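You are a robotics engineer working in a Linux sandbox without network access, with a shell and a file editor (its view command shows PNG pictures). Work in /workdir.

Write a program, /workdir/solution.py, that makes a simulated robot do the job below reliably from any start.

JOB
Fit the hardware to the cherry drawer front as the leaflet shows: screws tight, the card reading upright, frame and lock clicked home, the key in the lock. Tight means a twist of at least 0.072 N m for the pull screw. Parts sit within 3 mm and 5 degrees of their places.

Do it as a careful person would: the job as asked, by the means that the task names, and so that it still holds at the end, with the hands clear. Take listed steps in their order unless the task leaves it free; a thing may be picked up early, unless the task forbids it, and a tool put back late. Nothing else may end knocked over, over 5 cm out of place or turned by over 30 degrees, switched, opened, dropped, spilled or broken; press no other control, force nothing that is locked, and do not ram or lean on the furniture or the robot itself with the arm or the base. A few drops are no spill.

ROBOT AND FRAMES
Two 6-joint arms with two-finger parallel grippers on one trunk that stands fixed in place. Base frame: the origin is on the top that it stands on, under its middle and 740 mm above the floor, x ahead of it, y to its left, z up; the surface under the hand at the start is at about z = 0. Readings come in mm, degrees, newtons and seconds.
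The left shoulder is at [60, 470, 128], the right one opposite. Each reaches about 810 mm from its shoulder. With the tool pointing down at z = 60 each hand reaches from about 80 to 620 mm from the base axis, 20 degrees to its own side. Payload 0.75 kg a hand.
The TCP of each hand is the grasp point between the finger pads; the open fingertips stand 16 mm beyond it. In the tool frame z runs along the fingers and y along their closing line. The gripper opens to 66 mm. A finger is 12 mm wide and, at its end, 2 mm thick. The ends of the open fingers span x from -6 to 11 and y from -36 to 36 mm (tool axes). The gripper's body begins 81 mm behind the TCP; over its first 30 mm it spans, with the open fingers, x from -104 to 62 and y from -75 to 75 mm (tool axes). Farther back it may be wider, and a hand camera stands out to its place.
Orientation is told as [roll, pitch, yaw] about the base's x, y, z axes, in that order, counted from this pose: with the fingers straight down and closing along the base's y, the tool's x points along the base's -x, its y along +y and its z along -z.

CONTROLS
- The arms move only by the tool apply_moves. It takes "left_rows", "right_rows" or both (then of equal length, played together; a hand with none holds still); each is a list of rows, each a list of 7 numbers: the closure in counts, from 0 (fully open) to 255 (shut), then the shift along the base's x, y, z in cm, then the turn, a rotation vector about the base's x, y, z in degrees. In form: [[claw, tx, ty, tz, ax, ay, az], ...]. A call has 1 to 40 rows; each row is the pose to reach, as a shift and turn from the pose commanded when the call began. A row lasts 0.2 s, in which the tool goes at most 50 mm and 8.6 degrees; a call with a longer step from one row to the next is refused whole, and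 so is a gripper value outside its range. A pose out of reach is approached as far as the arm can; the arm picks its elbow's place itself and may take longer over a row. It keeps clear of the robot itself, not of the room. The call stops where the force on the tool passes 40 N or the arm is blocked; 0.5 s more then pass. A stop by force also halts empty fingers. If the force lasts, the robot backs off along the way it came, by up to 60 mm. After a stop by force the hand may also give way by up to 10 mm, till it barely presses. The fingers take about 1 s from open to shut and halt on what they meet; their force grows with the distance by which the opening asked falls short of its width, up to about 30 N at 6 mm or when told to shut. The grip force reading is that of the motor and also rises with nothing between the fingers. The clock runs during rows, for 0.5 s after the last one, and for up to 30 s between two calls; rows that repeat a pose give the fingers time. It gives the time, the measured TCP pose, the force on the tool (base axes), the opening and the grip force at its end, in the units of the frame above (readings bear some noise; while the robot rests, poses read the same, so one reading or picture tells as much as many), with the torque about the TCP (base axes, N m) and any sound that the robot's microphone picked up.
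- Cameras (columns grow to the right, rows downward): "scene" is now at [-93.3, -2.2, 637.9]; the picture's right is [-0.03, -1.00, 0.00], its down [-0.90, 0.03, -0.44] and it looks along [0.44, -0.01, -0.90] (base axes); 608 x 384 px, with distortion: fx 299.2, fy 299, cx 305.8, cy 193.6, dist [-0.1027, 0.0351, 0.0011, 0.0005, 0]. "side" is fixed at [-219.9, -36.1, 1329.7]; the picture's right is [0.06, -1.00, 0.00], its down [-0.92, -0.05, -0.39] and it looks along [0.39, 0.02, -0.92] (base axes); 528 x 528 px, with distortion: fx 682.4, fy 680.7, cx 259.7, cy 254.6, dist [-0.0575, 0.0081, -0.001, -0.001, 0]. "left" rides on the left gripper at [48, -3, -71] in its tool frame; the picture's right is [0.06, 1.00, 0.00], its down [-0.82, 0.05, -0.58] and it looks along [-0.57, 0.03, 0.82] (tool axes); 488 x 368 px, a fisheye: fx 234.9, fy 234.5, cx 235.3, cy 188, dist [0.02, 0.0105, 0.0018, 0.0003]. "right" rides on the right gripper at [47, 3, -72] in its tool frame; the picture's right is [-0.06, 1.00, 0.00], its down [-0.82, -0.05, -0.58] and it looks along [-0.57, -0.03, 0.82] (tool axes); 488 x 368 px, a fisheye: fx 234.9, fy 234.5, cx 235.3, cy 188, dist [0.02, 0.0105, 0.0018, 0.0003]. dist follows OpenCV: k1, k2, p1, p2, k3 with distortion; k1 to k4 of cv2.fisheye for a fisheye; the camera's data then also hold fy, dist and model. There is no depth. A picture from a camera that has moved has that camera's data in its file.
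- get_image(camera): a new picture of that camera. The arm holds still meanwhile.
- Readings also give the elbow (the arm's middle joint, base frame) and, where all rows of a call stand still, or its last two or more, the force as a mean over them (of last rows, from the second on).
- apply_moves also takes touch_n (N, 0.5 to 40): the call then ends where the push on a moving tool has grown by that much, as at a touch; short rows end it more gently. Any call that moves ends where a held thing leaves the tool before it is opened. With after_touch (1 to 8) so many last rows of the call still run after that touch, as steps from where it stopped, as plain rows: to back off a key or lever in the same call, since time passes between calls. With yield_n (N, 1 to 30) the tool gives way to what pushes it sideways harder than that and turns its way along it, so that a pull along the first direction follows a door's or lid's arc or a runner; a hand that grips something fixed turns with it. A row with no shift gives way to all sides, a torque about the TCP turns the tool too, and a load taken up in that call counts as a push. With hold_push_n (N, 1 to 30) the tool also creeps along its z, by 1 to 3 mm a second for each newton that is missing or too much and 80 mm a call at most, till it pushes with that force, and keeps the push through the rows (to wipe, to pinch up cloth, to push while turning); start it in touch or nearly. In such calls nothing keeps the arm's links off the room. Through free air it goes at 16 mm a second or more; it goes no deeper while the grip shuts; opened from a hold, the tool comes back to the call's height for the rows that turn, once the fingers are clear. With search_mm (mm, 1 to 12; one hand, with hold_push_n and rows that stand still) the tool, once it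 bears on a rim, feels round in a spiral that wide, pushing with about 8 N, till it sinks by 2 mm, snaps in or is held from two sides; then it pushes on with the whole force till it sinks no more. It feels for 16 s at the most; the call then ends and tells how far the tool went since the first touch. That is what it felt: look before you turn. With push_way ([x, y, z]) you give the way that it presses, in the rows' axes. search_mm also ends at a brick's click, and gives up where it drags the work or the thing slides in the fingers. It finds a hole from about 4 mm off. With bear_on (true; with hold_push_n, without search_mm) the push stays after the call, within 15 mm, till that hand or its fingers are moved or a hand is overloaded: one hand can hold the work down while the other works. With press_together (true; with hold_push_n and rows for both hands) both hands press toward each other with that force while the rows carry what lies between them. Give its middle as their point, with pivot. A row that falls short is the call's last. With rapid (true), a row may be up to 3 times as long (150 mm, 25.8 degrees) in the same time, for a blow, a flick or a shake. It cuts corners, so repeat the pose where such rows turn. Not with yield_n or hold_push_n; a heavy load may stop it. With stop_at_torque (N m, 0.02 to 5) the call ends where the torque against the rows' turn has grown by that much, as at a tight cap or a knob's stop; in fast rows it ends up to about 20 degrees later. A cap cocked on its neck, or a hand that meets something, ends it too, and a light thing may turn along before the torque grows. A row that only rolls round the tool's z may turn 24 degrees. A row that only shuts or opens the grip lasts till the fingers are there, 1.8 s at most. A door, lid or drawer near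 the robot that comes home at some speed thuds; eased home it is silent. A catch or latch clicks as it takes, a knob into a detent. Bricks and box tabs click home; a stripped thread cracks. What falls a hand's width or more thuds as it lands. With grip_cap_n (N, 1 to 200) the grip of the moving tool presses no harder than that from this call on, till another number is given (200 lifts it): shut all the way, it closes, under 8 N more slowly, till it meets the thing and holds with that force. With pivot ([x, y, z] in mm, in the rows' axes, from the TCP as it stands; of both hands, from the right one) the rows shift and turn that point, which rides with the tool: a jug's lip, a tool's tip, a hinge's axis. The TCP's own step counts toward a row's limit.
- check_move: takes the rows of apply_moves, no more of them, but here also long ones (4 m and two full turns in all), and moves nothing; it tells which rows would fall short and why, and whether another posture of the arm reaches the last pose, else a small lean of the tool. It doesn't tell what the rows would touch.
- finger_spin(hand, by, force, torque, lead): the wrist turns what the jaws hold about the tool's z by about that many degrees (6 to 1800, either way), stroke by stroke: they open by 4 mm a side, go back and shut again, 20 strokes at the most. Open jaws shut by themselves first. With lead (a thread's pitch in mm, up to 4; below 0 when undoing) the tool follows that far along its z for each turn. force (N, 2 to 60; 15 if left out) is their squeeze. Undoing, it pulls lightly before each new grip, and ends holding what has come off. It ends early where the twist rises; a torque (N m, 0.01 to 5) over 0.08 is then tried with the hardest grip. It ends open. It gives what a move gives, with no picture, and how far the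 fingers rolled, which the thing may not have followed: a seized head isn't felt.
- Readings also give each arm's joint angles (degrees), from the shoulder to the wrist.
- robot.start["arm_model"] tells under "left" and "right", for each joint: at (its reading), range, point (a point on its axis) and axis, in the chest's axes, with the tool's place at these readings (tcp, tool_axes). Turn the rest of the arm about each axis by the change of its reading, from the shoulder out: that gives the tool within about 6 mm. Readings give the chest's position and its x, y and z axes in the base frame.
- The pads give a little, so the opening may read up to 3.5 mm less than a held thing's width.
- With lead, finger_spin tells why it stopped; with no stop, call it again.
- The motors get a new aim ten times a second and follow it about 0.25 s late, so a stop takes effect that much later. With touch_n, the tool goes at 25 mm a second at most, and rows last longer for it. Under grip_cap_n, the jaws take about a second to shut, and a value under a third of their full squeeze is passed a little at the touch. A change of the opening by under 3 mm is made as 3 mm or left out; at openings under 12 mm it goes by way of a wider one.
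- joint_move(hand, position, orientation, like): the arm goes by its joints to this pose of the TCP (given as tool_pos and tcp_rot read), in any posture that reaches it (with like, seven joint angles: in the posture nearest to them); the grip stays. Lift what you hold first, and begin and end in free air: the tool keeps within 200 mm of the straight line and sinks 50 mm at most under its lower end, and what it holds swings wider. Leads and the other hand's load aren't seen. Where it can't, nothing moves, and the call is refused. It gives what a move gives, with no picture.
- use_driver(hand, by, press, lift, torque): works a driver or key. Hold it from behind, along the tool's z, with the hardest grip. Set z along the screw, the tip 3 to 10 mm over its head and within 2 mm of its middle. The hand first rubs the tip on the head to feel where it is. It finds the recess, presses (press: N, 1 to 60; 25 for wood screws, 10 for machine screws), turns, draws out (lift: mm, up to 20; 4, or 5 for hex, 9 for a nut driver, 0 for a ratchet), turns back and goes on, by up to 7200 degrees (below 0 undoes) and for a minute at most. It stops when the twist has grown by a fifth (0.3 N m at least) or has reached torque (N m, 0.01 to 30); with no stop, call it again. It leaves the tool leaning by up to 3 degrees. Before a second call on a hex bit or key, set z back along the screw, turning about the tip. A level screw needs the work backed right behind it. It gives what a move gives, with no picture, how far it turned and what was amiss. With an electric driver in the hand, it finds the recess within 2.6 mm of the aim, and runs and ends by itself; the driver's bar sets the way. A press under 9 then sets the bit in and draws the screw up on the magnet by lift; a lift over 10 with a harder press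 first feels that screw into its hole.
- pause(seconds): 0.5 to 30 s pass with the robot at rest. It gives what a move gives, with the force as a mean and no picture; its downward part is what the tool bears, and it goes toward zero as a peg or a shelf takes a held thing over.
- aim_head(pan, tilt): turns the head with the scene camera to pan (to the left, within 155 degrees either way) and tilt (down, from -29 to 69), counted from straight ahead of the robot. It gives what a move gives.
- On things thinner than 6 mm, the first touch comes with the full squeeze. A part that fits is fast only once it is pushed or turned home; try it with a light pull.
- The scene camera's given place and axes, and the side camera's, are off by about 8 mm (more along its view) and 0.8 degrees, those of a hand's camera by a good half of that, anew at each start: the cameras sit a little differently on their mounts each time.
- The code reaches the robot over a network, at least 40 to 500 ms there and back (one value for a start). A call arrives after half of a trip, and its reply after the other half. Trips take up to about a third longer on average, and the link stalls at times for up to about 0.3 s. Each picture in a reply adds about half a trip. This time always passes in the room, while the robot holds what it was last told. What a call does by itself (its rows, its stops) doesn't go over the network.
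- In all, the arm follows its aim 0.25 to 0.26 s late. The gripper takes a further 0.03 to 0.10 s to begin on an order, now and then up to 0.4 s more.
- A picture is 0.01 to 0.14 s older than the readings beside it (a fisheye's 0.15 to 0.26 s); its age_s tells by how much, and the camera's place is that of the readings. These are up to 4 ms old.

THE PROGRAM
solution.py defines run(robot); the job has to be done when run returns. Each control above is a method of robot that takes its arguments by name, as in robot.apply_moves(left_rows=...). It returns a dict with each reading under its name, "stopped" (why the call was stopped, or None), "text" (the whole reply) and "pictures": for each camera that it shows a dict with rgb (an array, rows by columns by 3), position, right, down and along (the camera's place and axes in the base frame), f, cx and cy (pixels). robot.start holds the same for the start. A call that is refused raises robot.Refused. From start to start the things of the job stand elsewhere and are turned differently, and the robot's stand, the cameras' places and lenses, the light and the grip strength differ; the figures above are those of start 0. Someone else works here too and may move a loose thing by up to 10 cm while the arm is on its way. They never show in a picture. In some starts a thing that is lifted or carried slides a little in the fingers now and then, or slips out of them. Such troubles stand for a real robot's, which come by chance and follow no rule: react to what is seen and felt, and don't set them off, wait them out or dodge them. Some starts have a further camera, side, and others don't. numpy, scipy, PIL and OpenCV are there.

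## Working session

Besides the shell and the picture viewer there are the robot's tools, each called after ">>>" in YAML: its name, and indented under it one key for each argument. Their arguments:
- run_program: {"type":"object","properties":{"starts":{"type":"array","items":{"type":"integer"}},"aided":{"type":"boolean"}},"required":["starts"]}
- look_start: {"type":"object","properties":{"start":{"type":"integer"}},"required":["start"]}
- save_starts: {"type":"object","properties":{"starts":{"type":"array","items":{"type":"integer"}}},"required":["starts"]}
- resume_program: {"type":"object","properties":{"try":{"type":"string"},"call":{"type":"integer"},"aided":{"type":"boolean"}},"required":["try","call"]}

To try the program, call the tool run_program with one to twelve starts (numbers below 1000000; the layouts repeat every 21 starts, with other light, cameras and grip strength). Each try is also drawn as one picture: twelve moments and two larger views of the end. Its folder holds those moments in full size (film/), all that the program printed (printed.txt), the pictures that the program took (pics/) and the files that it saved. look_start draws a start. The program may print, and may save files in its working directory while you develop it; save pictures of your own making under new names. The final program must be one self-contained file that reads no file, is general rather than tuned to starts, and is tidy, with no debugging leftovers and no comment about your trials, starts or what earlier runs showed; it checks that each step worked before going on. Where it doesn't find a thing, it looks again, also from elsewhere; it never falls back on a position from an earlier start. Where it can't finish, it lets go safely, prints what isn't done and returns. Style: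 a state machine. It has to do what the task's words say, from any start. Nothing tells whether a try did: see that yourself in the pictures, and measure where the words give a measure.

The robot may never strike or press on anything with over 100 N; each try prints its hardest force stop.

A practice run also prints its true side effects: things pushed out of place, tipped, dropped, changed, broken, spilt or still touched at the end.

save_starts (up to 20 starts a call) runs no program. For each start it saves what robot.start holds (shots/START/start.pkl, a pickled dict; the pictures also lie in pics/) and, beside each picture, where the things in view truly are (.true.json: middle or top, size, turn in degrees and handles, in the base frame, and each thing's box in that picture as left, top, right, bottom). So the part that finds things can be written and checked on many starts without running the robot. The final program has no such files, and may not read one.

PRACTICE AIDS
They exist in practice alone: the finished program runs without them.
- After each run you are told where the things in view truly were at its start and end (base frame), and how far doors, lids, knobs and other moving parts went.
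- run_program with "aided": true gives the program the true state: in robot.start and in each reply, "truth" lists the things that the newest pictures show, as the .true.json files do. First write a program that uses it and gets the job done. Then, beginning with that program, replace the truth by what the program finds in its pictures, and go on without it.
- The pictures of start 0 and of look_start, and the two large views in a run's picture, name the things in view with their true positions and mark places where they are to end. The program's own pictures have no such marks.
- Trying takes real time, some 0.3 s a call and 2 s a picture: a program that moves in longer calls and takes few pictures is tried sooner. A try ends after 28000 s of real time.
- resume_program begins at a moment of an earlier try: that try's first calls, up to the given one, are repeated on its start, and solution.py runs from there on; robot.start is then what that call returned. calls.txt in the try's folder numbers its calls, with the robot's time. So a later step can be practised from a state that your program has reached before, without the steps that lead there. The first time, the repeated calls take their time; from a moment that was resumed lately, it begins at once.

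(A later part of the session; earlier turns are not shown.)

>>> run_program:
  starts: [27,28,29,30,31,32,33,34,35,36,37,38]
  aided: true

```text
start 27: the program ran to its end; ended at 1475 s after 910 calls; force stops 0; side effects: none; picture: runs/061_start27/film.png
truly, at the start (base frame, mm): cherry drawer front middle [234.0, -79.0, 10.0], turned -91.0 degrees; pull backplate middle [330.0, 260.0, 26.0], turned -79.0 degrees; drawer pull middle [444.0, 282.0, 31.0], turned -79.0 degrees; label card middle [273.0, -427.0, 31.0], turned -120.0 degrees; lock ring middle [272.0, 250.0, 26.0], turned -79.0 degrees; drawer key middle [284.0, 191.0, 25.0], turned -79.0 degrees; pull screw middle [209.0, -302.0, 32.0], turned -92.0 degrees; pull screw middle [249.0, -304.0, 32.0], turned -92.0 degrees; card frame middle [390.0, 272.0, 16.0], turned -79.0 degrees; drawer lock middle [261.0, 309.0, 16.0], turned -79.0 degrees; electric cross screwdriver middle [415.0, -219.0, 159.0], turned -61.0 degrees; way bar (green end pushed in: it drives in; red: o middle [411.0, -222.0, 108.0], slid to 5.0 (shut -5.0, open 5.0); electric cross screwdriver shaft middle [415.0, -219.0, 55.0], turned to -0.0 degrees (shut 0.0, open 360.0); cross screwdriver middle [456.0, -291.0, 101.0], turned -61.0 degrees; hardware board middle [355.0, 265.0, 14.0], turned -79.0 degrees; tool block middle [436.0, -255.0, 35.0], turned -61.0 degrees
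truly, at the end (base frame, mm): cherry drawer front middle [253.0, -19.0, 10.0], turned 3.0 degrees; pull backplate middle [255.0, -53.0, 20.0], turned 3.0 degrees; drawer pull middle [255.0, -53.0, 36.0], turned 3.0 degrees; label card middle [251.0, 13.0, 18.0], turned 3.0 degrees; lock ring middle [366.0, 20.0, 20.0], turned 4.0 degrees; drawer key middle [375.0, 25.0, 34.0], turned 12.0 degrees; pull screw middle [195.0, -56.0, 19.0], turned 2.0 degrees; pull screw middle [315.0, -49.0, 19.0], turned -160.0 degrees; card frame middle [251.0, 13.0, 19.0], turned 3.0 degrees; drawer lock middle [366.0, 20.0, 16.0], turned 3.0 degrees; card rest middle [273.0, -427.0, 15.0], turned -120.0 degrees; screw block middle [227.0, -305.0, 15.0], turned -93.0 degrees; cross screwdriver middle [458.0, -291.0, 101.0], turned -64.0 degrees; electric cross screwdriver middle [420.0, -214.0, 159.0], turned -62.0 degrees; way bar (green end pushed in: it drives in; red: o middle [416.0, -217.0, 109.0], slid to 5.0 (shut -5.0, open 5.0); hardware board middle [354.0, 267.0, 14.0], turned -80.0 degrees
truly, parts that move: way bar (green end pushed in: it drives in; red: o slides from -5 (shut) to 5 (open) mm: 5 at the start, 5 to 5 on the way, 5 at the end; electric cross screwdriver shaft turns from 0 (shut) to 360 (open) degrees: -0 at the start, -4852.3 to 0.8 on the way, -4852.3 at the end
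654 Trouble in insert: the key does not go into its hole
734 Trouble in check: the key is not at its place
803 Trouble in check: the key lies beside its place
853 Trouble in check: the key lies beside its place
867 Trouble in seek: the key is nowhere to be seen
880 Trouble in seek: the key is nowhere to be seen
893 Trouble in seek: the key is nowhere to be seen
907 Trouble in take: the key is not where it lay
910 Not done: key

start 28: the program ran to its end; ended at 1207 s after 759 calls; force stops 0; side effects: none; picture: runs/061_start28/film.png
truly, at the start (base frame, mm): cherry drawer front middle [266.0, -68.0, 10.0], turned -78.0 degrees; pull backplate middle [361.0, 287.0, 26.0], turned -116.0 degrees; drawer pull middle [465.0, 236.0, 31.0], turned -116.0 degrees; label card middle [212.0, -414.0, 31.0], turned -97.0 degrees; lock ring middle [308.0, 314.0, 26.0], turned -116.0 degrees; drawer key middle [282.0, 259.0, 25.0], turned -116.0 degrees; pull screw middle [199.0, -301.0, 32.0], turned -102.0 degrees; pull screw middle [239.0, -309.0, 32.0], turned -102.0 degrees; card frame middle [416.0, 260.0, 16.0], turned -116.0 degrees; drawer lock middle [335.0, 367.0, 16.0], turned -116.0 degrees; hardware board middle [384.0, 276.0, 14.0], turned -116.0 degrees; electric cross screwdriver middle [401.0, -335.0, 159.0], turned -84.0 degrees; way bar (green end pushed in: it drives in; red: o middle [396.0, -336.0, 108.0], slid to 5.0 (shut -5.0, open 5.0); screw block middle [219.0, -305.0, 15.0], turned -102.0 degrees; tool block middle [406.0, -377.0, 35.0], turned -84.0 degrees; cross screwdriver middle [410.0, -418.0, 101.0], turned -84.0 degrees
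truly, at the end (base frame, mm): cherry drawer front middle [262.0, -18.0, 10.0], turned 16.0 degrees; pull backplate middle [272.0, -51.0, 20.0], turned 16.0 degrees; drawer pull middle [272.0, -51.0, 36.0], turned 16.0 degrees; label card middle [254.0, 13.0, 18.0], turned 16.0 degrees; lock ring middle [363.0, 45.0, 20.0], turned 16.0 degrees; drawer key middle [365.0, 23.0, 27.0], turned 6.0 degrees; pull screw middle [214.0, -68.0, 19.0], turned -30.0 degrees; pull screw middle [329.0, -34.0, 19.0], turned 159.0 degrees; card frame middle [253.0, 12.0, 19.0], turned 16.0 degrees; drawer lock middle [363.0, 45.0, 16.0], turned 17.0 degrees; cross screwdriver middle [409.0, -418.0, 101.0], turned -84.0 degrees; electric cross screwdriver middle [401.0, -333.0, 159.0], turned -87.0 degrees; way bar (green end pushed in: it drives in; red: o middle [396.0, -334.0, 109.0], slid to 5.0 (shut -5.0, open 5.0); card rest middle [212.0, -414.0, 15.0], turned -97.0 degrees; tool block middle [406.0, -377.0, 35.0], turned -84.0 degrees; screw block middle [217.0, -307.0, 15.0], turned -101.0 degrees
truly, parts that move: way bar (green end pushed in: it drives in; red: o slides from -5 (shut) to 5 (open) mm: 5 at the start, 5 to 5 on the way, 5 at the end; electric cross screwdriver shaft turns from 0 (shut) to 360 (open) degrees: -0 at the start, -4814.3 to 0.7 on the way, -4814.3 at the end
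670 Trouble in check: the key is not at its place
699 Trouble in take: the key is not where it lay
707 Trouble in take: the key is not where it lay
718 Trouble in take: the key is not where it lay
728 Trouble in take: the key is not where it lay
733 Trouble in take: the key is not where it lay
745 Trouble in take: the key is not where it lay
757 Trouble in take: the key is not where it lay
759 Not done: key

start 29: the program ran to its end; ended at 1106 s after 667 calls; force stops 0; side effects: none; picture: runs/061_start29/film.png
truly, at the start (base frame, mm): cherry drawer front middle [236.0, -57.0, 10.0], turned -114.0 degrees; pull backplate middle [249.0, 285.0, 26.0], turned -62.0 degrees; drawer pull middle [351.0, 339.0, 31.0], turned -62.0 degrees; label card middle [263.0, -351.0, 31.0], turned -91.0 degrees; lock ring middle [197.0, 257.0, 26.0], turned -62.0 degrees; drawer key middle [226.0, 204.0, 25.0], turned -62.0 degrees; pull screw middle [141.0, -298.0, 32.0], turned -93.0 degrees; pull screw middle [181.0, -300.0, 32.0], turned -93.0 degrees; card frame middle [303.0, 313.0, 16.0], turned -62.0 degrees; drawer lock middle [169.0, 310.0, 16.0], turned -62.0 degrees; hardware board middle [272.0, 297.0, 14.0], turned -62.0 degrees; electric cross screwdriver middle [447.0, -277.0, 159.0], turned -84.0 degrees; way bar (green end pushed in: it drives in; red: o middle [442.0, -277.0, 108.0], slid to 5.0 (shut -5.0, open 5.0); electric cross screwdriver shaft middle [448.0, -277.0, 55.0], turned to -0.0 degrees (shut 0.0, open 360.0); screw block middle [161.0, -299.0, 15.0], turned -93.0 degrees; tool block middle [453.0, -319.0, 35.0], turned -84.0 degrees
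truly, at the end (base frame, mm): cherry drawer front middle [259.0, -5.0, 10.0], turned 1.0 degrees; pull backplate middle [260.0, -39.0, 20.0], turned 1.0 degrees; drawer pull middle [260.0, -40.0, 36.0], turned 1.0 degrees; label card middle [259.0, 27.0, 18.0], turned 1.0 degrees; lock ring middle [374.0, 29.0, 20.0], turned 1.0 degrees; drawer key middle [220.0, 210.0, 25.0], turned -65.0 degrees; pull screw middle [200.0, -41.0, 19.0], turned 19.0 degrees; pull screw middle [320.0, -38.0, 19.0], turned 168.0 degrees; card frame middle [259.0, 27.0, 19.0], turned 1.0 degrees; drawer lock middle [377.0, 29.0, 28.0], turned -12.0 degrees; cross screwdriver middle [457.0, -360.0, 101.0], turned -84.0 degrees; card rest middle [263.0, -351.0, 15.0], turned -91.0 degrees; electric cross screwdriver middle [450.0, -276.0, 159.0], turned -83.0 degrees; hardware board middle [270.0, 300.0, 14.0], turned -65.0 degrees; screw block middle [160.0, -301.0, 15.0], turned -94.0 degrees; way bar (green end pushed in: it drives in; red: o middle [444.0, -277.0, 109.0], slid to 5.0 (shut -5.0, open 5.0)
truly, parts that move: way bar (green end pushed in: it drives in; red: o slides from -5 (shut) to 5 (open) mm: 5 at the start, 5 to 5 on the way, 5 at the end; electric cross screwdriver shaft turns from 0 (shut) to 360 (open) degrees: -0 at the start, -4989.8 to 0.3 on the way, -4989.8 at the end
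517 Trouble in take: the left arm was stopped: stopped in row 7 (left hand): the held thing left the too
543 Trouble in take: the fingers missed the lock
610 Trouble in check: the lock is not at its place
620 Trouble in take: the lock is not where it lay
626 Trouble in take: the lock is not where it lay
650 Trouble in take: the fingers missed the lock
656 Trouble in take: the lock is not where it lay
664 Trouble in take: the lock is not where it lay
667 Not done: lock, key

start 30: the program ran to its end; ended at 1337 s after 709 calls; force stops 0; side effects: none; picture: runs/061_start30/film.png
truly, at the start (base frame, mm): cherry drawer front middle [319.0, 46.0, 10.0], turned -87.0 degrees; pull backplate middle [402.0, 339.0, 26.0], turned -87.0 degrees; drawer pull middle [517.0, 346.0, 31.0], turned -87.0 degrees; label card middle [283.0, -262.0, 31.0], turned -115.0 degrees; lock ring middle [343.0, 335.0, 26.0], turned -87.0 degrees; drawer key middle [347.0, 276.0, 25.0], turned -87.0 degrees; pull screw middle [125.0, -170.0, 32.0], turned -113.0 degrees; pull screw middle [161.0, -186.0, 32.0], turned -113.0 degrees; card frame middle [463.0, 342.0, 16.0], turned -87.0 degrees; drawer lock middle [339.0, 395.0, 16.0], turned -87.0 degrees; cross screwdriver middle [411.0, -300.0, 101.0], turned -80.0 degrees; electric cross screwdriver middle [395.0, -218.0, 159.0], turned -80.0 degrees; way bar (green end pushed in: it drives in; red: o middle [391.0, -219.0, 108.0], slid to 5.0 (shut -5.0, open 5.0); tool block middle [403.0, -259.0, 35.0], turned -80.0 degrees; hardware board middle [428.0, 340.0, 14.0], turned -87.0 degrees; electric cross screwdriver shaft middle [396.0, -217.0, 55.0], turned to -0.0 degrees (shut 0.0, open 360.0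)
truly, at the end (base frame, mm): cherry drawer front middle [256.0, 0.0, 10.0], turned -3.0 degrees; pull backplate middle [255.0, -34.0, 20.0], turned -3.0 degrees; drawer pull middle [254.0, -35.0, 36.0], turned -3.0 degrees; label card middle [258.0, 32.0, 18.0], turned -3.0 degrees; lock ring middle [372.0, 27.0, 20.0], turned -3.0 degrees; drawer key middle [375.0, 69.0, 18.0], turned -3.0 degrees; pull screw middle [195.0, -32.0, 19.0], turned -73.0 degrees; pull screw middle [314.0, -37.0, 19.0], turned 138.0 degrees; card frame middle [258.0, 32.0, 19.0], turned -3.0 degrees; drawer lock middle [372.0, 26.0, 16.0], turned -2.0 degrees; cross screwdriver middle [411.0, -300.0, 101.0], turned -80.0 degrees; electric cross screwdriver middle [393.0, -216.0, 159.0], turned -81.0 degrees; way bar (green end pushed in: it drives in; red: o middle [390.0, -217.0, 108.0], slid to 5.0 (shut -5.0, open 5.0); card rest middle [283.0, -262.0, 15.0], turned -115.0 degrees; hardware board middle [428.0, 341.0, 14.0], turned -87.0 degrees; tool block middle [403.0, -259.0, 35.0], turned -80.0 degrees
truly, parts that move: way bar (green end pushed in: it drives in; red: o slides from -5 (shut) to 5 (open) mm: 5 at the start, 5 to 5 on the way, 5 at the end; electric cross screwdriver shaft turns from 0 (shut) to 360 (open) degrees: -0 at the start, -4945.5 to -0 on the way, -4945.3 at the end
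628 Trouble in check: the key is not at its place
634 Trouble in take: the key is not where it lay
645 Trouble in take: the key is not where it lay
659 Trouble in take: the key is not where it lay
674 Trouble in take: the key is not where it lay
680 Trouble in take: the key is not where it lay
692 Trouble in take: the key is not where it lay
706 Trouble in take: the key is not where it lay
709 Not done: key

start 31: the program ran to its end; ended at 898 s after 587 calls; force stops 0; side effects: none; picture: runs/061_start31/film.png
truly, at the start (base frame, mm): cherry drawer front middle [231.0, -35.0, 10.0], turned -91.0 degrees; pull backplate middle [351.0, 253.0, 26.0], turned -86.0 degrees; drawer pull middle [467.0, 260.0, 31.0], turned -86.0 degrees; label card middle [228.0, -431.0, 31.0], turned -90.0 degrees; lock ring middle [292.0, 249.0, 26.0], turned -86.0 degrees; drawer key middle [297.0, 189.0, 25.0], turned -86.0 degrees; pull screw middle [231.0, -281.0, 32.0], turned -61.0 degrees; pull screw middle [266.0, -262.0, 32.0], turned -61.0 degrees; card frame middle [412.0, 257.0, 16.0], turned -86.0 degrees; drawer lock middle [288.0, 309.0, 16.0], turned -86.0 degrees; hardware board middle [377.0, 254.0, 14.0], turned -86.0 degrees; electric cross screwdriver middle [396.0, -262.0, 159.0], turned -87.0 degrees; way bar (green end pushed in: it drives in; red: o middle [391.0, -262.0, 108.0], slid to 5.0 (shut -5.0, open 5.0); electric cross screwdriver shaft middle [397.0, -262.0, 55.0], turned to -0.0 degrees (shut 0.0, open 360.0); screw block middle [248.0, -272.0, 15.0], turned -61.0 degrees; cross screwdriver middle [401.0, -345.0, 101.0], turned -87.0 degrees
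truly, at the end (base frame, mm): cherry drawer front middle [263.0, -1.0, 10.0], turned -6.0 degrees; pull backplate middle [260.0, -35.0, 20.0], turned -6.0 degrees; drawer pull middle [260.0, -35.0, 36.0], turned -6.0 degrees; label card middle [267.0, 31.0, 18.0], turned -6.0 degrees; lock ring middle [381.0, 18.0, 20.0], turned -9.0 degrees; drawer key middle [381.0, 19.0, 31.0], turned -6.0 degrees; pull screw middle [200.0, -28.0, 19.0], turned 6.0 degrees; pull screw middle [319.0, -41.0, 19.0], turned 172.0 degrees; card frame middle [267.0, 31.0, 19.0], turned -6.0 degrees; drawer lock middle [381.0, 18.0, 16.0], turned -6.0 degrees; cross screwdriver middle [401.0, -345.0, 101.0], turned -87.0 degrees; card rest middle [228.0, -431.0, 15.0], turned -90.0 degrees; electric cross screwdriver middle [395.0, -263.0, 159.0], turned -88.0 degrees; way bar (green end pushed in: it drives in; red: o middle [391.0, -263.0, 108.0], slid to 5.0 (shut -5.0, open 5.0); screw block middle [247.0, -273.0, 15.0], turned -62.0 degrees; tool block middle [399.0, -304.0, 35.0], turned -87.0 degrees
truly, parts that move: way bar (green end pushed in: it drives in; red: o slides from -5 (shut) to 5 (open) mm: 5 at the start, 5 to 5 on the way, 5 at the end; electric cross screwdriver shaft turns from 0 (shut) to 360 (open) degrees: -0 at the start, -4868.7 to -0 on the way, -4868.7 at the end
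539 Trouble in take: the fingers missed the key
587 All the hardware is fitted.

start 32: the program ran to its end; ended at 1127 s after 610 calls; force stops 0; side effects: none; picture: runs/061_start32/film.png
truly, at the start (base frame, mm): cherry drawer front middle [279.0, -53.0, 10.0], turned -101.0 degrees; pull backplate middle [257.0, 250.0, 26.0], turned -87.0 degrees; drawer pull middle [372.0, 257.0, 31.0], turned -87.0 degrees; label card middle [267.0, -390.0, 31.0], turned -66.0 degrees; lock ring middle [198.0, 246.0, 26.0], turned -87.0 degrees; drawer key middle [202.0, 186.0, 25.0], turned -87.0 degrees; pull screw middle [299.0, -278.0, 32.0], turned -99.0 degrees; pull screw middle [339.0, -284.0, 32.0], turned -99.0 degrees; card frame middle [318.0, 253.0, 16.0], turned -87.0 degrees; drawer lock middle [194.0, 306.0, 16.0], turned -87.0 degrees; hardware board middle [283.0, 251.0, 14.0], turned -87.0 degrees; electric cross screwdriver middle [483.0, -265.0, 159.0], turned -86.0 degrees; way bar (green end pushed in: it drives in; red: o middle [478.0, -265.0, 108.0], slid to 5.0 (shut -5.0, open 5.0); screw block middle [319.0, -281.0, 15.0], turned -99.0 degrees; cross screwdriver middle [490.0, -348.0, 101.0], turned -86.0 degrees; tool block middle [487.0, -307.0, 35.0], turned -86.0 degrees
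truly, at the end (base frame, mm): cherry drawer front middle [262.0, -20.0, 10.0], turned 2.0 degrees; pull backplate middle [263.0, -54.0, 20.0], turned 2.0 degrees; drawer pull middle [263.0, -54.0, 36.0], turned 2.0 degrees; label card middle [260.0, 12.0, 18.0], turned 2.0 degrees; lock ring middle [375.0, 17.0, 20.0], turned -1.0 degrees; drawer key middle [350.0, 112.0, 3.0], turned 42.0 degrees; pull screw middle [203.0, -57.0, 19.0], turned 22.0 degrees; pull screw middle [323.0, -52.0, 19.0], turned 136.0 degrees; card frame middle [260.0, 12.0, 19.0], turned 2.0 degrees; drawer lock middle [375.0, 17.0, 16.0], turned 2.0 degrees; card rest middle [267.0, -390.0, 15.0], turned -66.0 degrees; cross screwdriver middle [491.0, -348.0, 101.0], turned -86.0 degrees; electric cross screwdriver middle [481.0, -267.0, 159.0], turned -86.0 degrees; screw block middle [318.0, -282.0, 15.0], turned -100.0 degrees; hardware board middle [283.0, 251.0, 14.0], turned -87.0 degrees; way bar (green end pushed in: it drives in; red: o middle [477.0, -266.0, 108.0], slid to 5.0 (shut -5.0, open 5.0)
truly, parts that move: way bar (green end pushed in: it drives in; red: o slides from -5 (shut) to 5 (open) mm: 5 at the start, 5 to 5 on the way, 5 at the end; electric cross screwdriver shaft turns from 0 (shut) to 360 (open) degrees: -0 at the start, -5648.6 to 1.4 on the way, -5648.6 at the end
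351 Trouble in take: the left arm was stopped: stopped in row 5 (left hand): the held thing left the too
564 Trouble in check: the key is not at its place
578 Trouble in take: the key is not where it lay
582 Trouble in take: row 4 steps farther than a row can; nothing moved
586 Trouble in take: row 5 steps farther than a row can; nothing moved
590 Trouble in take: row 3 steps farther than a row can; nothing moved
594 Trouble in take: row 4 steps farther than a row can; nothing moved
598 Trouble in take: row 4 steps farther than a row can; nothing moved
601 Trouble in take: row 4 steps farther than a row can; nothing moved
604 Not done: key

start 33: the program ran to its end; ended at 1324 s after 707 calls; force stops 1, the hardest at 40 N; side effects: none; picture: runs/061_start33/film.png
truly, at the start (base frame, mm): cherry drawer front middle [239.0, -56.0, 10.0], turned -85.0 degrees; pull backplate middle [195.0, 247.0, 26.0], turned -94.0 degrees; drawer pull middle [310.0, 238.0, 31.0], turned -94.0 degrees; label card middle [293.0, -418.0, 31.0], turned -56.0 degrees; lock ring middle [136.0, 252.0, 26.0], turned -94.0 degrees; drawer key middle [132.0, 192.0, 25.0], turned -94.0 degrees; pull screw middle [267.0, -302.0, 32.0], turned -95.0 degrees; pull screw middle [307.0, -305.0, 32.0], turned -95.0 degrees; card frame middle [255.0, 243.0, 16.0], turned -94.0 degrees; drawer lock middle [140.0, 311.0, 16.0], turned -94.0 degrees; electric cross screwdriver middle [418.0, -221.0, 159.0], turned -60.0 degrees; way bar (green end pushed in: it drives in; red: o middle [414.0, -224.0, 108.0], slid to 5.0 (shut -5.0, open 5.0); electric cross screwdriver shaft middle [419.0, -221.0, 55.0], turned to -0.0 degrees (shut 0.0, open 360.0); hardware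 board middle [220.0, 245.0, 14.0], turned -94.0 degrees; cross screwdriver middle [461.0, -293.0, 101.0], turned -60.0 degrees; tool block middle [440.0, -257.0, 35.0], turned -60.0 degrees
truly, at the end (base frame, mm): cherry drawer front middle [264.0, -15.0, 10.0], turned 0.0 degrees; pull backplate middle [264.0, -49.0, 20.0], turned 0.0 degrees; drawer pull middle [264.0, -49.0, 36.0], turned 0.0 degrees; label card middle [264.0, 18.0, 18.0], turned 0.0 degrees; lock ring middle [379.0, 17.0, 20.0], turned 0.0 degrees; drawer key middle [385.0, 47.0, 22.0], turned -118.0 degrees; pull screw middle [204.0, -49.0, 19.0], turned 28.0 degrees; pull screw middle [324.0, -49.0, 19.0], turned 110.0 degrees; card frame middle [264.0, 17.0, 19.0], turned 0.0 degrees; drawer lock middle [379.0, 17.0, 16.0], turned 2.0 degrees; card rest middle [293.0, -418.0, 15.0], turned -56.0 degrees; screw block middle [281.0, -306.0, 15.0], turned -93.0 degrees; cross screwdriver middle [461.0, -293.0, 101.0], turned -59.0 degrees; electric cross screwdriver middle [417.0, -223.0, 159.0], turned -59.0 degrees; way bar (green end pushed in: it drives in; red: o middle [413.0, -225.0, 108.0], slid to 5.0 (shut -5.0, open 5.0); hardware board middle [220.0, 248.0, 14.0], turned -95.0 degrees
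truly, parts that move: way bar (green end pushed in: it drives in; red: o slides from -5 (shut) to 5 (open) mm: 5 at the start, 5 to 5 on the way, 5 at the end; electric cross screwdriver shaft turns from 0 (shut) to 360 (open) degrees: -0 at the start, -4846.3 to 0.3 on the way, -4846.3 at the end
261 Trouble in drive: the screw did not run in
319 Trouble in return_driver: the right arm was stopped: stopped in row 6 (right hand): the force on the
633 Trouble in check: the key is not at its place
644 Trouble in take: the key is not where it lay
654 Trouble in take: the key is not where it lay
666 Trouble in take: the key is not where it lay
676 Trouble in take: the key is not where it lay
688 Trouble in take: the key is not where it lay
694 Trouble in take: the key is not where it lay
704 Trouble in take: the key is not where it lay
707 Not done: key

start 34: the program ran to its end; ended at 1082 s after 696 calls; force stops 2, the hardest at 40 N; side effects: none; picture: runs/061_start34/film.png
truly, at the start (base frame, mm): cherry drawer front middle [312.0, -45.0, 10.0], turned -84.0 degrees; pull backplate middle [271.0, 285.0, 26.0], turned -67.0 degrees; drawer pull middle [378.0, 329.0, 31.0], turned -67.0 degrees; label card middle [229.0, -419.0, 31.0], turned -67.0 degrees; lock ring middle [216.0, 262.0, 26.0], turned -67.0 degrees; drawer key middle [240.0, 207.0, 25.0], turned -67.0 degrees; pull screw middle [160.0, -303.0, 32.0], turned -64.0 degrees; pull screw middle [196.0, -286.0, 32.0], turned -64.0 degrees; card frame middle [327.0, 308.0, 16.0], turned -67.0 degrees; drawer lock middle [193.0, 318.0, 16.0], turned -67.0 degrees; hardware board middle [295.0, 295.0, 14.0], turned -67.0 degrees; electric cross screwdriver middle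 [388.0, -331.0, 159.0], turned -87.0 degrees; way bar (green end pushed in: it drives in; red: o middle [383.0, -331.0, 108.0], slid to 5.0 (shut -5.0, open 5.0); electric cross screwdriver shaft middle [388.0, -331.0, 55.0], turned to -0.0 degrees (shut 0.0, open 360.0); screw block middle [178.0, -294.0, 15.0], turned -64.0 degrees; tool block middle [391.0, -373.0, 35.0], turned -87.0 degrees
truly, at the end (base frame, mm): cherry drawer front middle [280.0, -20.0, 10.0], turned 9.0 degrees; pull backplate middle [285.0, -54.0, 20.0], turned 9.0 degrees; drawer pull middle [285.0, -54.0, 36.0], turned 8.0 degrees; label card middle [276.0, 12.0, 18.0], turned 8.0 degrees; lock ring middle [389.0, 29.0, 20.0], turned 7.0 degrees; drawer key middle [395.0, 9.0, 27.0], turned 10.0 degrees; pull screw middle [226.0, -63.0, 19.0], turned 29.0 degrees; pull screw middle [345.0, -45.0, 19.0], turned -144.0 degrees; card frame middle [275.0, 12.0, 19.0], turned 9.0 degrees; drawer lock middle [389.0, 29.0, 16.0], turned 9.0 degrees; cross screwdriver middle [393.0, -414.0, 101.0], turned -87.0 degrees; electric cross screwdriver middle [385.0, -331.0, 159.0], turned -87.0 degrees; way bar (green end pushed in: it drives in; red: o middle [382.0, -331.0, 108.0], slid to 5.0 (shut -5.0, open 5.0); card rest middle [229.0, -419.0, 15.0], turned -67.0 degrees; electric cross screwdriver shaft middle [388.0, -331.0, 55.0], turned to -4839.8 degrees (shut 0.0, open 360.0); tool block middle [391.0, -373.0, 35.0], turned -87.0 degrees
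truly, parts that move: way bar (green end pushed in: it drives in; red: o slides from -5 (shut) to 5 (open) mm: 5 at the start, 5 to 5 on the way, 5 at the end; electric cross screwdriver shaft turns from 0 (shut) to 360 (open) degrees: -0 at the start, -4839.9 to -0 on the way, -4839.8 at the end
610 Trouble in check: the key is not at its place
616 Trouble in take: the key is not where it lay
626 Trouble in take: the key is not where it lay
649 Trouble in take: the key is not where it lay
658 Trouble in take: the left arm was stopped: stopped in row 10 (left hand): the force on the tool pass
664 Trouble in take: the key is not where it lay
688 Trouble in take: the fingers missed the key
692 Trouble in take: row 4 steps farther than a row can; nothing moved
695 Not done: key

start 35: the program ran to its end; ended at 1320 s after 876 calls; force stops 0; side effects: none; picture: runs/061_start35/film.png
truly, at the start (base frame, mm): cherry drawer front middle [282.0, -64.0, 10.0], turned -76.0 degrees; pull backplate middle [320.0, 289.0, 26.0], turned -73.0 degrees; drawer pull middle [431.0, 324.0, 31.0], turned -73.0 degrees; label card middle [196.0, -357.0, 31.0], turned -91.0 degrees; lock ring middle [264.0, 271.0, 26.0], turned -73.0 degrees; drawer key middle [283.0, 214.0, 25.0], turned -73.0 degrees; pull screw middle [299.0, -308.0, 32.0], turned -75.0 degrees; pull screw middle [337.0, -298.0, 32.0], turned -75.0 degrees; card frame middle [378.0, 307.0, 16.0], turned -73.0 degrees; drawer lock middle [246.0, 328.0, 16.0], turned -73.0 degrees; electric cross screwdriver middle [484.0, -274.0, 159.0], turned -56.0 degrees; way bar (green end pushed in: it drives in; red: o middle [480.0, -276.0, 108.0], slid to 5.0 (shut -5.0, open 5.0);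 hardware board middle [345.0, 297.0, 14.0], turned -73.0 degrees; screw block middle [318.0, -303.0, 15.0], turned -75.0 degrees; drawer front leaflet middle [676.0, 28.0, 133.0], turned -91.0 degrees; tool block middle [508.0, -308.0, 35.0], turned -56.0 degrees
truly, at the end (base frame, mm): cherry drawer front middle [275.0, -28.0, 10.0], turned 9.0 degrees; pull backplate middle [281.0, -61.0, 20.0], turned 9.0 degrees; drawer pull middle [281.0, -61.0, 36.0], turned 9.0 degrees; label card middle [271.0, 4.0, 18.0], turned 9.0 degrees; lock ring middle [383.0, 23.0, 20.0], turned 8.0 degrees; drawer key middle [418.0, -13.0, 22.0], turned -169.0 degrees; pull screw middle [221.0, -71.0, 19.0], turned 44.0 degrees; card frame middle [270.0, 4.0, 19.0], turned 9.0 degrees; drawer lock middle [383.0, 23.0, 16.0], turned 10.0 degrees; card rest middle [196.0, -357.0, 15.0], turned -91.0 degrees; screw block middle [316.0, -303.0, 15.0], turned -76.0 degrees; electric cross screwdriver middle [486.0, -275.0, 159.0], turned -56.0 degrees; hardware board middle [345.0, 297.0, 14.0], turned -73.0 degrees; way bar (green end pushed in: it drives in; red: o middle [481.0, -277.0, 109.0], slid to 5.0 (shut -5.0, open 5.0); cross screwdriver middle [532.0, -342.0, 101.0], turned -56.0 degrees; electric cross screwdriver shaft middle [484.0, -273.0, 55.0], turned to -4799.7 degrees (shut 0.0, open 360.0)
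truly, parts that move: way bar (green end pushed in: it drives in; red: o slides from -5 (shut) to 5 (open) mm: 5 at the start, 5 to 5 on the way, 5 at the end; electric cross screwdriver shaft turns from 0 (shut) to 360 (open) degrees: -0 at the start, -4799.8 to -0 on the way, -4799.7 at the end
794 Trouble in check: the key is not at its place
803 Trouble in take: the key is not where it lay
814 Trouble in take: the key is not where it lay
824 Trouble in take: the key is not where it lay
834 Trouble in take: the key is not where it lay
844 Trouble in take: the key is not where it lay
849 Trouble in take: the left arm was stopped: out of reach
872 Trouble in take: the key is not where it lay
876 Not done: key

start 36: the program ran to its end; ended at 502 s after 309 calls; force stops 0; side effects: hw drivers power is still touched; picture: runs/061_start36/film.png
truly, at the start (base frame, mm): cherry drawer front middle [318.0, -34.0, 10.0], turned -101.0 degrees; pull backplate middle [287.0, 280.0, 26.0], turned -82.0 degrees; drawer pull middle [402.0, 296.0, 31.0], turned -82.0 degrees; label card middle [176.0, -376.0, 31.0], turned -67.0 degrees; lock ring middle [229.0, 272.0, 26.0], turned -82.0 degrees; drawer key middle [238.0, 213.0, 25.0], turned -82.0 degrees; pull screw middle [235.0, -265.0, 32.0], turned -101.0 degrees; pull screw middle [274.0, -273.0, 32.0], turned -101.0 degrees; card frame middle [348.0, 289.0, 16.0], turned -82.0 degrees; drawer lock middle [221.0, 332.0, 16.0], turned -82.0 degrees; hardware board middle [313.0, 284.0, 14.0], turned -82.0 degrees; drawer front leaflet middle [661.0, -48.0, 133.0], turned -105.0 degrees; screw block middle [255.0, -269.0, 15.0], turned -101.0 degrees; electric cross screwdriver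 middle [430.0, -343.0, 159.0], turned -107.0 degrees; way bar (green end pushed in: it drives in; red: o middle [425.0, -341.0, 108.0], slid to 5.0 (shut -5.0, open 5.0); electric cross screwdriver shaft middle [431.0, -342.0, 55.0], turned to -0.0 degrees (shut 0.0, open 360.0)
truly, at the end (base frame, mm): cherry drawer front middle [273.0, -16.0, 10.0], turned 4.0 degrees; pull backplate middle [275.0, -49.0, 20.0], turned 4.0 degrees; drawer pull middle [275.0, -50.0, 36.0], turned 4.0 degrees; label card middle [176.0, -376.0, 31.0], turned -67.0 degrees; lock ring middle [229.0, 272.0, 26.0], turned -82.0 degrees; drawer key middle [238.0, 213.0, 25.0], turned -82.0 degrees; pull screw middle [215.0, -54.0, 19.0], turned 112.0 degrees; pull screw middle [335.0, -45.0, 19.0], turned -166.0 degrees; card frame middle [348.0, 289.0, 16.0], turned -82.0 degrees; drawer lock middle [221.0, 332.0, 16.0], turned -82.0 degrees; electric cross screwdriver middle [237.0, -475.0, 271.0], turned -89.0 degrees; way bar (green end pushed in: it drives in; red: o middle [229.0, -477.0, 221.0], slid to 5.0 (shut -5.0, open 5.0); electric cross screwdriver shaft middle [231.0, -478.0, 167.0], turned to -4859.7 degrees (shut 0.0, open 360.0); cross screwdriver middle [407.0, -423.0, 101.0], turned -107.0 degrees; card rest middle [176.0, -376.0, 15.0], turned -67.0 degrees; tool block middle [419.0, -383.0, 35.0], turned -107.0 degrees
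truly, parts that move: way bar (green end pushed in: it drives in; red: o slides from -5 (shut) to 5 (open) mm: 5 at the start, 5 to 5 on the way, 5 at the end; electric cross screwdriver shaft turns from 0 (shut) to 360 (open) degrees: -0 at the start, -4859.7 to -0 on the way, -4859.7 at the end
300 Trouble in return_driver: the right camera does not show the screwdriver clearly
301 Trouble in return_driver: the right camera does not show the screwdriver clearly
302 Trouble in return_driver: the right camera does not show the screwdriver clearly
303 Trouble in return_driver: the right camera does not show the screwdriver clearly
304 Trouble in return_driver: the right camera does not show the screwdriver clearly
305 Trouble in return_driver: the right camera does not show the screwdriver clearly
306 Trouble in return_driver: the right camera does not show the screwdriver clearly
307 Trouble in return_driver: the right camera does not show the screwdriver clearly
308 Trouble in give_up: the right camera does not show the screwdriver clearly
309 Not done: tightening, card, frame, ring, lock, key

start 37: the program ran to its end; ended at 1013 s after 666 calls; force stops 0; side effects: none; picture: runs/061_start37/film.png
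truly, at the start (base frame, mm): cherry drawer front middle [245.0, -76.0, 10.0], turned -92.0 degrees; pull backplate middle [297.0, 247.0, 26.0], turned -90.0 degrees; drawer pull middle [413.0, 247.0, 31.0], turned -90.0 degrees; label card middle [278.0, -397.0, 31.0], turned -105.0 degrees; lock ring middle [238.0, 247.0, 26.0], turned -90.0 degrees; drawer key middle [239.0, 187.0, 25.0], turned -90.0 degrees; pull screw middle [190.0, -298.0, 32.0], turned -101.0 degrees; pull screw middle [229.0, -305.0, 32.0], turned -101.0 degrees; card frame middle [358.0, 247.0, 16.0], turned -90.0 degrees; drawer lock middle [238.0, 307.0, 16.0], turned -90.0 degrees; electric cross screwdriver middle [382.0, -324.0, 159.0], turned -96.0 degrees; way bar (green end pushed in: it drives in; red: o middle [378.0, -323.0, 108.0], slid to 5.0 (shut -5.0, open 5.0); hardware board middle [323.0, 247.0, 14.0], turned -90.0 degrees; electric cross screwdriver shaft middle [383.0, -324.0, 55.0], turned to -0.0 degrees (shut 0.0, open 360.0); screw block middle [209.0, -301.0, 15.0], turned -101.0 degrees; tool block middle [379.0, -366.0, 35.0], turned -96.0 degrees
truly, at the end (base frame, mm): cherry drawer front middle [268.0, -24.0, 10.0], turned 17.0 degrees; pull backplate middle [278.0, -56.0, 20.0], turned 17.0 degrees; drawer pull middle [278.0, -56.0, 36.0], turned 17.0 degrees; label card middle [259.0, 7.0, 18.0], turned 17.0 degrees; lock ring middle [369.0, 41.0, 20.0], turned 15.0 degrees; drawer key middle [346.0, 117.0, 3.0], turned 17.0 degrees; pull screw middle [221.0, -74.0, 19.0], turned 22.0 degrees; pull screw middle [336.0, -39.0, 19.0], turned 167.0 degrees; card frame middle [259.0, 7.0, 19.0], turned 17.0 degrees; drawer lock middle [369.0, 40.0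, 16.0], turned 16.0 degrees; cross screwdriver middle [374.0, -407.0, 101.0], turned -96.0 degrees; electric cross screwdriver middle [381.0, -326.0, 159.0], turned -96.0 degrees; way bar (green end pushed in: it drives in; red: o middle [377.0, -324.0, 108.0], slid to 5.0 (shut -5.0, open 5.0); card rest middle [278.0, -397.0, 15.0], turned -105.0 degrees; tool block middle [379.0, -366.0, 35.0], turned -96.0 degrees; screw block middle [205.0, -304.0, 15.0], turned -101.0 degrees
truly, parts that move: way bar (green end pushed in: it drives in; red: o slides from -5 (shut) to 5 (open) mm: 5 at the start, 5 to 5 on the way, 5 at the end; electric cross screwdriver shaft turns from 0 (shut) to 360 (open) degrees: -0 at the start, -4896 to -0 on the way, -4896 at the end
555 Trouble in take: the fingers missed the key
619 Trouble in check: the key is not at its place
627 Trouble in take: the key is not where it lay
635 Trouble in take: the key is not where it lay
640 Trouble in take: the key is not where it lay
647 Trouble in take: the key is not where it lay
657 Trouble in take: the key is not where it lay
663 Trouble in take: the key is not where it lay
666 Not done: key

start 38: the program ran to its end; ended at 1313 s after 743 calls; force stops 0; side effects: none; picture: runs/061_start38/film.png
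truly, at the start (base frame, mm): cherry drawer front middle [252.0, -66.0, 10.0], turned -87.0 degrees; pull backplate middle [338.0, 261.0, 26.0], turned -103.0 degrees; drawer pull middle [451.0, 235.0, 31.0], turned -103.0 degrees; label card middle [330.0, -353.0, 31.0], turned -84.0 degrees; lock ring middle [280.0, 274.0, 26.0], turned -103.0 degrees; drawer key middle [268.0, 215.0, 25.0], turned -103.0 degrees; pull screw middle [199.0, -305.0, 32.0], turned -100.0 degrees; pull screw middle [238.0, -312.0, 32.0], turned -100.0 degrees; card frame middle [397.0, 247.0, 16.0], turned -103.0 degrees; drawer lock middle [294.0, 332.0, 16.0], turned -103.0 degrees; hardware board middle [363.0, 255.0, 14.0], turned -103.0 degrees; electric cross screwdriver middle [503.0, -301.0, 159.0], turned -125.0 degrees; way bar (green end pushed in: it drives in; red: o middle [500.0, -298.0, 108.0], slid to 5.0 (shut -5.0, open 5.0); electric cross screwdriver shaft middle [504.0, -301.0, 55.0], turned to -0.0 degrees (shut 0.0, open 360.0); cross screwdriver middle [457.0, -370.0, 101.0], turned -125.0 degrees; screw block middle [219.0, -308.0, 15.0], turned -100.0 degrees
truly, at the end (base frame, mm): cherry drawer front middle [274.0, -25.0, 10.0], turned 5.0 degrees; pull backplate middle [277.0, -58.0, 20.0], turned 4.0 degrees; drawer pull middle [277.0, -58.0, 36.0], turned 4.0 degrees; label card middle [272.0, 8.0, 18.0], turned 5.0 degrees; lock ring middle [386.0, 17.0, 20.0], turned 7.0 degrees; drawer key middle [364.0, -12.0, 22.0], turned 30.0 degrees; pull screw middle [217.0, -63.0, 19.0], turned -7.0 degrees; card frame middle [272.0, 7.0, 19.0], turned 4.0 degrees; drawer lock middle [386.0, 17.0, 16.0], turned 3.0 degrees; cross screwdriver middle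 [458.0, -369.0, 101.0], turned -125.0 degrees; card rest middle [330.0, -353.0, 15.0], turned -84.0 degrees; screw block middle [216.0, -310.0, 15.0], turned -101.0 degrees; electric cross screwdriver middle [502.0, -300.0, 159.0], turned -125.0 degrees; way bar (green end pushed in: it drives in; red: o middle [500.0, -297.0, 108.0], slid to 5.0 (shut -5.0, open 5.0); hardware board middle [362.0, 256.0, 14.0], turned -104.0 degrees; tool block middle [481.0, -336.0, 35.0], turned -125.0 degrees
truly, parts that move: way bar (green end pushed in: it drives in; red: o slides from -5 (shut) to 5 (open) mm: 5 at the start, 5 to 5 on the way, 5 at the end; electric cross screwdriver shaft turns from 0 (shut) to 360 (open) degrees: -0 at the start, -4887.1 to 0.3 on the way, -4886.8 at the end
649 Trouble in check: the key is not at its place
655 Trouble in take: the key is not where it lay
685 Trouble in take: the fingers missed the key
695 Trouble in take: the key is not where it lay
719 Trouble in take: the fingers missed the key
725 Trouble in take: the key is not where it lay
735 Trouble in take: the key is not where it lay
741 Trouble in take: the key is not where it lay
743 Not done: key
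```

```bash
cd /workdir/dev && awk '/=== take key/{f=1} f' ../runs/061_start28/log.txt | grep -v "apply_moves\|get_image" | cut -c1-170 | head -90
```

```text
=== take key after call 569 t=903.0
> grasp gap 447.22615808288907 spin -86.06072349720051 [-5.47  0.   40.04] [  0. -20.   0.]
   fit656 locate match 1.00 d [ 2.63 -0.71  0.65] [-0.49  2.78  0.22] at [381.81 277.49   0.2 ] yaw -114.72 tilt [-0.72 -2.73]
> lean [-0.55  3.92 -0.07]
> grasp gap 448.3405194645115 spin -81.9983046967215 [-5.47  0.   40.04] [  0. -20.   0.]
   fit657 locate match 0.98 d [-1.04  0.94  0.65] [ 0.13 -0.15 -0.32] at [380.98 271.    -1.09] yaw -115.05 tilt [-0.06  0.19]
> lean [-0.36  3.97 -0.07]
   fit658 locate match 0.98 d [ 1.19 -0.27 -0.29] [-0.05  0.03 -0.14] at [380.78 271.68  -1.43] yaw -115.19 tilt [ 0.04 -0.05]
> lean [-0.41  3.94 -0.07]
   fit659 locate match 0.94 d [1.29 1.58 0.04] [ 0.    0.01 -0.08] at [380.98 271.79  -1.34] yaw -115.28 tilt [-0.01 -0.01]
> lean [-0.42  3.95 -0.07]
> grasp [-0.68 -0.5   0.01]
> width 5.1
   fit660 feel match 0.67 d [-0.1  -0.28 -1.78] [-0.07  0.07  0.06] at [278.83 256.3   15.47] yaw -115.46 tilt [ 1.36 -0.85]
   fit661 feel match 0.67 d [ 0.06 -0.28  2.02] [-0.08 -0.05  0.06] at [278.77 256.16  15.26] yaw -115.46 tilt [ 1.42 -0.74]
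   fit662 feel match 0.29 d [-0.02  0.45  0.  ] [-0.    0.01 -0.01] at [279.32 255.99   9.23] yaw -115.53 tilt [ 1.32 -0.76]
> held [-0.1  -0.28 -1.78] [-0.07  0.07  0.06] 0.6666666666666666
   fit663 feel match 0.76 d [ 0.02 -0.06 -0.  ] [ 0.2  -0.   -0.02] at [278.54 256.52  62.37] yaw -115.58 tilt [ 1.48 -0.83]
   fit664 feel match 0.48 d [0.02 0.01 0.  ] [ 0.03 -0.01 -0.04] at [278.47 256.55  58.37] yaw -115.60 tilt [ 1.64 -0.89]
   fit665 feel match 0.00 d [-0.  0.  0.] [ 0. -0. -0.] at [278.36 256.64  54.37] yaw -115.55 tilt [ 1.66 -0.92]
> held [ 0.02 -0.06 -1.78] [ 0.2  -0.   -0.02] 0.7619047619047619
=== carry key after call 585 t=927.7
   fit666 feel match 1.00 d [ 0.05 -0.15  1.47] [ 0.15 -0.03  0.02] at [360.84  35.33  76.05] yaw 16.75 tilt [-0.31  0.16]
   fit667 feel match 0.57 d [ 0.03 -0.07  0.  ] [ 0.05 -0.02 -0.05] at [360.84  35.38  70.57] yaw 16.69 tilt [-0.32  0.26]
   fit668 feel match 0.00 d [0. 0. 0.] [0. 0. 0.] at [360.81  35.42  66.57] yaw 16.74 tilt [-0.32  0.31]
> held [ 0.05 -0.15 -0.31] [ 0.15 -0.03  0.02] 1.0
   fit669 locate match 0.87 d [-2.61  8.74  9.31] [-2.52  2.48 -3.44] at [254.32 -33.89   7.68] yaw 15.04 tilt [1.65 3.12]
> lean [2.7  2.3  0.03]
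   fit670 sight match 1.00 d [-0.07 -0.1  -0.  ] [ 0.  0. -0.] at [360.32  32.75  10.85] yaw 14.98 tilt [0. 0.]
>    off [ 2.86  4.19 65.48  2.32 -2.69  1.76]
   fit671 feel match 1.00 d [ 0.   -0.11  0.  ] [ 0.13  0.01 -0.  ] at [360.26  31.51  45.6 ] yaw 15.21 tilt [0.23 0.51]
   fit672 feel match 1.00 d [ 0.15 -0.1   3.8 ] [ 0.13 -0.12 -0.  ] at [360.4   31.55  45.4 ] yaw 15.21 tilt [0.11 0.48]
   fit673 feel match 0.29 d [ 0.02 -0.02  0.  ] [ 0.   -0.01 -0.03] at [360.22  31.51  37.6 ] yaw 15.17 tilt [0.18 0.63]
> held [ 0.   -0.11 -0.31] [ 0.13  0.01 -0.  ] 1.0
   fit674 locate match 0.88 d [-1.99 -0.04  0.18] [-0.02  0.06  0.09] at [257.04 -28.06   1.43] yaw 15.07 tilt [0.05 0.04]
> lean [2.74 2.25 0.03]
   fit675 sight match 1.00 d [-0.02 -0.15 -0.  ] [0. 0. 0.] at [359.86  32.65  10.9 ] yaw 15.07 tilt [ 0. -0.]
>    off [ 0.13 -1.19 34.71 -0.41  0.3   0.13]
=== insert key after call 589 t=936.5
   fit676 feel match 0.86 d [-0.19 -0.28 -3.82] [-0.09  0.15  0.09] at [359.56  32.2   27.83] yaw 14.97 tilt [-0.14  0.03]
   fit677 feel match 0.86 d [-0.03 -0.26 -0.05] [-0.09  0.02  0.1 ] at [359.71  32.25  27.6 ] yaw 14.97 tilt [-0.26 -0.  ]
   fit678 feel match 0.86 d [ 0.12 -0.25  3.73] [-0.09 -0.11  0.1 ] at [359.86  32.31  27.38] yaw 14.97 tilt [-0.39 -0.03]
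> held [-0.19 -0.28 -4.13] [-0.09  0.15  0.09] 0.8571428571428571
   fit679 locate match 0.86 d [-0.3   0.18 -0.16] [-0.09  0.06 -0.11] at [256.8  -28.06   1.14] yaw 14.96 tilt [0.03 0.1 ]
> lean [2.84 2.21 0.04]
   fit680 sight match 0.00 d [ 0. -0.  0.] [ 0. -0. -0.] at [359.68  32.68  10.58] yaw 14.96 tilt [0. 0.]
>    off [-0.2  -0.36 17.25  0.02 -0.19  0.  ]
   fit681 feel match 0.95 d [ 0.13 -0.13  3.63] [ 0.15 -0.1   0.02] at [360.65  33.28  34.17] yaw 14.79 tilt [-0.36 -0.66]
   fit682 feel match 0.67 d [-0.   -0.82 -0.35] [-0.14 -0.    0.03] at [360.75  32.65  26.19] yaw 14.80 tilt [-0.35 -0.35]
   fit683 feel match 0.52 d [ 0.01 -0.81 -0.  ] [ 0.03 -0.01  0.05] at [360.77  32.69  22.54] yaw 14.82 tilt [-0.31 -0.51]
> held [ 0.13 -0.13 -0.5 ] [ 0.15 -0.1   0.02] 0.9523809523809523
   fit684 locate match 0.88 d [ 0.15  0.19 -0.06] [-0.09 -0.03 -0.01] at [256.94 -27.71   0.92] yaw 14.95 tilt [-0.05  0.08]
> lean [2.92 2.26 0.04]
   fit685 sight match 1.00 d [ 0.29 -0.36  0.  ] [0. 0. 0.] at [360.1   32.71  10.52] yaw 14.95 tilt [ 0. -0.]
>    off [ 0.65  0.47 23.65  0.63 -0.49 -0.17]
   fit686 feel match 0.95 d [-0.04 -0.19  0.2 ] [0.06 0.03 0.1 ] at [359.74  33.59  29.96] yaw 14.91 tilt [-0.17 -0.41]
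   fit687 feel match 0.95 d [ 0.11 -0.18  4.  ] [ 0.06 -0.09  0.1 ] at [359.88  33.65  29.76] yaw 14.91 tilt [-0.29 -0.44]
   fit688 feel match 0.48 d [ 0.04 -1.78  0.02] [-0.18 -0.03  0.09] at [360.25  32.13  21.77] yaw 14.90 tilt [-0.29 -0.19]
> held [ 0.11 -0.18 -0.5 ] [ 0.06 -0.09  0.1 ] 0.9523809523809523
   fit689 locate match 0.88 d [-0.38  0.2  -0.11] [ 0.08 -0.02 -0.05] at [256.84 -27.79   0.81] yaw 14.91 tilt [ 0.   -0.09]
> lean [2.83 2.26 0.03]
   fit690 sight match 0.00 d [-0.  0.  0.] [-0.  0. -0.] at [359.74  32.62  10.5 ] yaw 14.91 tilt [ 0. -0.]
>    off [ 0.39  0.9  19.26  0.27 -0.38  0.  ]
   fit691 feel match 0.86 d [-0.13 -0.18 -2.45] [0.   0.11 0.04] at [359.62  32.64  27.31] yaw 14.94 tilt [-0.2   0.02]
   fit692 feel match 0.90 d [ 0.03 -0.14  1.31] [ 0.03 -0.03  0.02] at [359.77  32.72  27.07] yaw 14.93 tilt [-0.32 -0.04]
   fit693 feel match 0.48 d [-0.01 -0.21  0.  ] [-0.1   0.    0.04] at [359.77  32.64  21.76] yaw 14.95 tilt [-0.32  0.09]
> held [ 0.03 -0.14 -3.19] [ 0.03 -0.03  0.02] 0.9047619047619048
   fit694 locate match 0.88 d [-0.33  0.28  0.13] [0.03 0.09 0.02] at [256.45 -27.7    1.03] yaw 14.93 tilt [ 0.09 -0.01]
> lean [2.83 2.17 0.04]
   fit695 sight match 0.00 d [0. 0. 0.] [ 0. -0.  0.] at [359.44  32.84  10.48] yaw 14.93 tilt [ 0. -0.]
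>    off [ 0.35 -0.22 16.6  -0.07 -0.41 -0.  ]
   fit696 feel match 0.76 d [-0.09 -0.37 -1.75] [-0.23  0.06  0.06] at [359.71  32.59  28.14] yaw 14.86 tilt [-0.41 -0.05]
   fit697 feel match 0.76 d [ 0.07 -0.42  2.02] [-0.26 -0.07  0.06] at [359.87  32.58  27.9 ] yaw 14.86 tilt [-0.55 -0.06]
   fit698 feel match 0.38 d [ 0.01 -0.85  0.  ] [-0.05 -0.01  0.05] at [359.97  32.17  21.89] yaw 14.85 tilt [-0.43 -0.25]
> held [-0.09 -0.37 -4.94] [-0.23  0.06  0.06] 0.7619047619047619
   fit699 locate match 0.88 d [ 0.43 -0.4   0.06] [-0.07 -0.09  0.04] at [257.08 -27.99   0.94] yaw 14.97 tilt [-0.1   0.04]
> lean [2.87 2.27 0.04]
   fit700 sight match 0.00 d [0. 0. 0.] [ 0. -0.  0.] at [359.78  32.68  10.67] yaw 14.97 tilt [-0.  0.]
>    off [-0.17 -0.02 17.46  0.01 -0.33 -0.11]
   fit701 feel match 1.00 d [-0.14 -0.31 -3.78] [-0.16  0.11  0.01] at [359.76  32.26  27.25] yaw 14.85 tilt [-0.22 -0.24]
   fit702 feel match 0.95 d [ 0.02 -0.31 -0.03] [-0.16 -0.02  0.01] at [359.91  32.31  27.  ] yaw 14.85 tilt [-0.35 -0.28]
   fit703 feel match 0.95 d [ 0.18 -0.29  3.72] [-0.16 -0.16  0.01] at [360.07  32.37  26.76] yaw 14.84 tilt [-0.48 -0.31]
> held [-0.14 -0.31 -8.72] [-0.16  0.11  0.01] 1.0
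   fit704 locate match 0.89 d [ 1.3   0.21 -0.05] [ 0.05 -0.02  0.01] at [256.7  -27.79   1.01] yaw 14.98 tilt [-0.   -0.06]
> lean [2.81 2.27 0.03]
   fit705 sight match 0.00 d [0. 0. 0.] [-0.  0. -0.] at [359.53  32.77  10.67] yaw 14.98 tilt [-0. -0.]
>    off [ 0.08 -0.59 16.58  0.12 -0.26 -0.13]
   fit706 feel match 0.62 d [-0.12 -0.67 -3.29] [-0.01  0.1   0.01] at [359.63  32.52  27.75] yaw 14.85 tilt [-0.01 -0.57]
   fit707 feel match 0.62 d [ 0.05 -0.66  0.44] [-0.02 -0.03  0.01] at [359.78  32.58  27.48] yaw 14.85 tilt [-0.15 -0.6 ]
   fit708 feel match 0.62 d [ 0.21 -0.62  4.18] [-0.02 -0.17  0.01] at [359.93  32.66  27.22] yaw 14.85 tilt [-0.28 -0.64]
```

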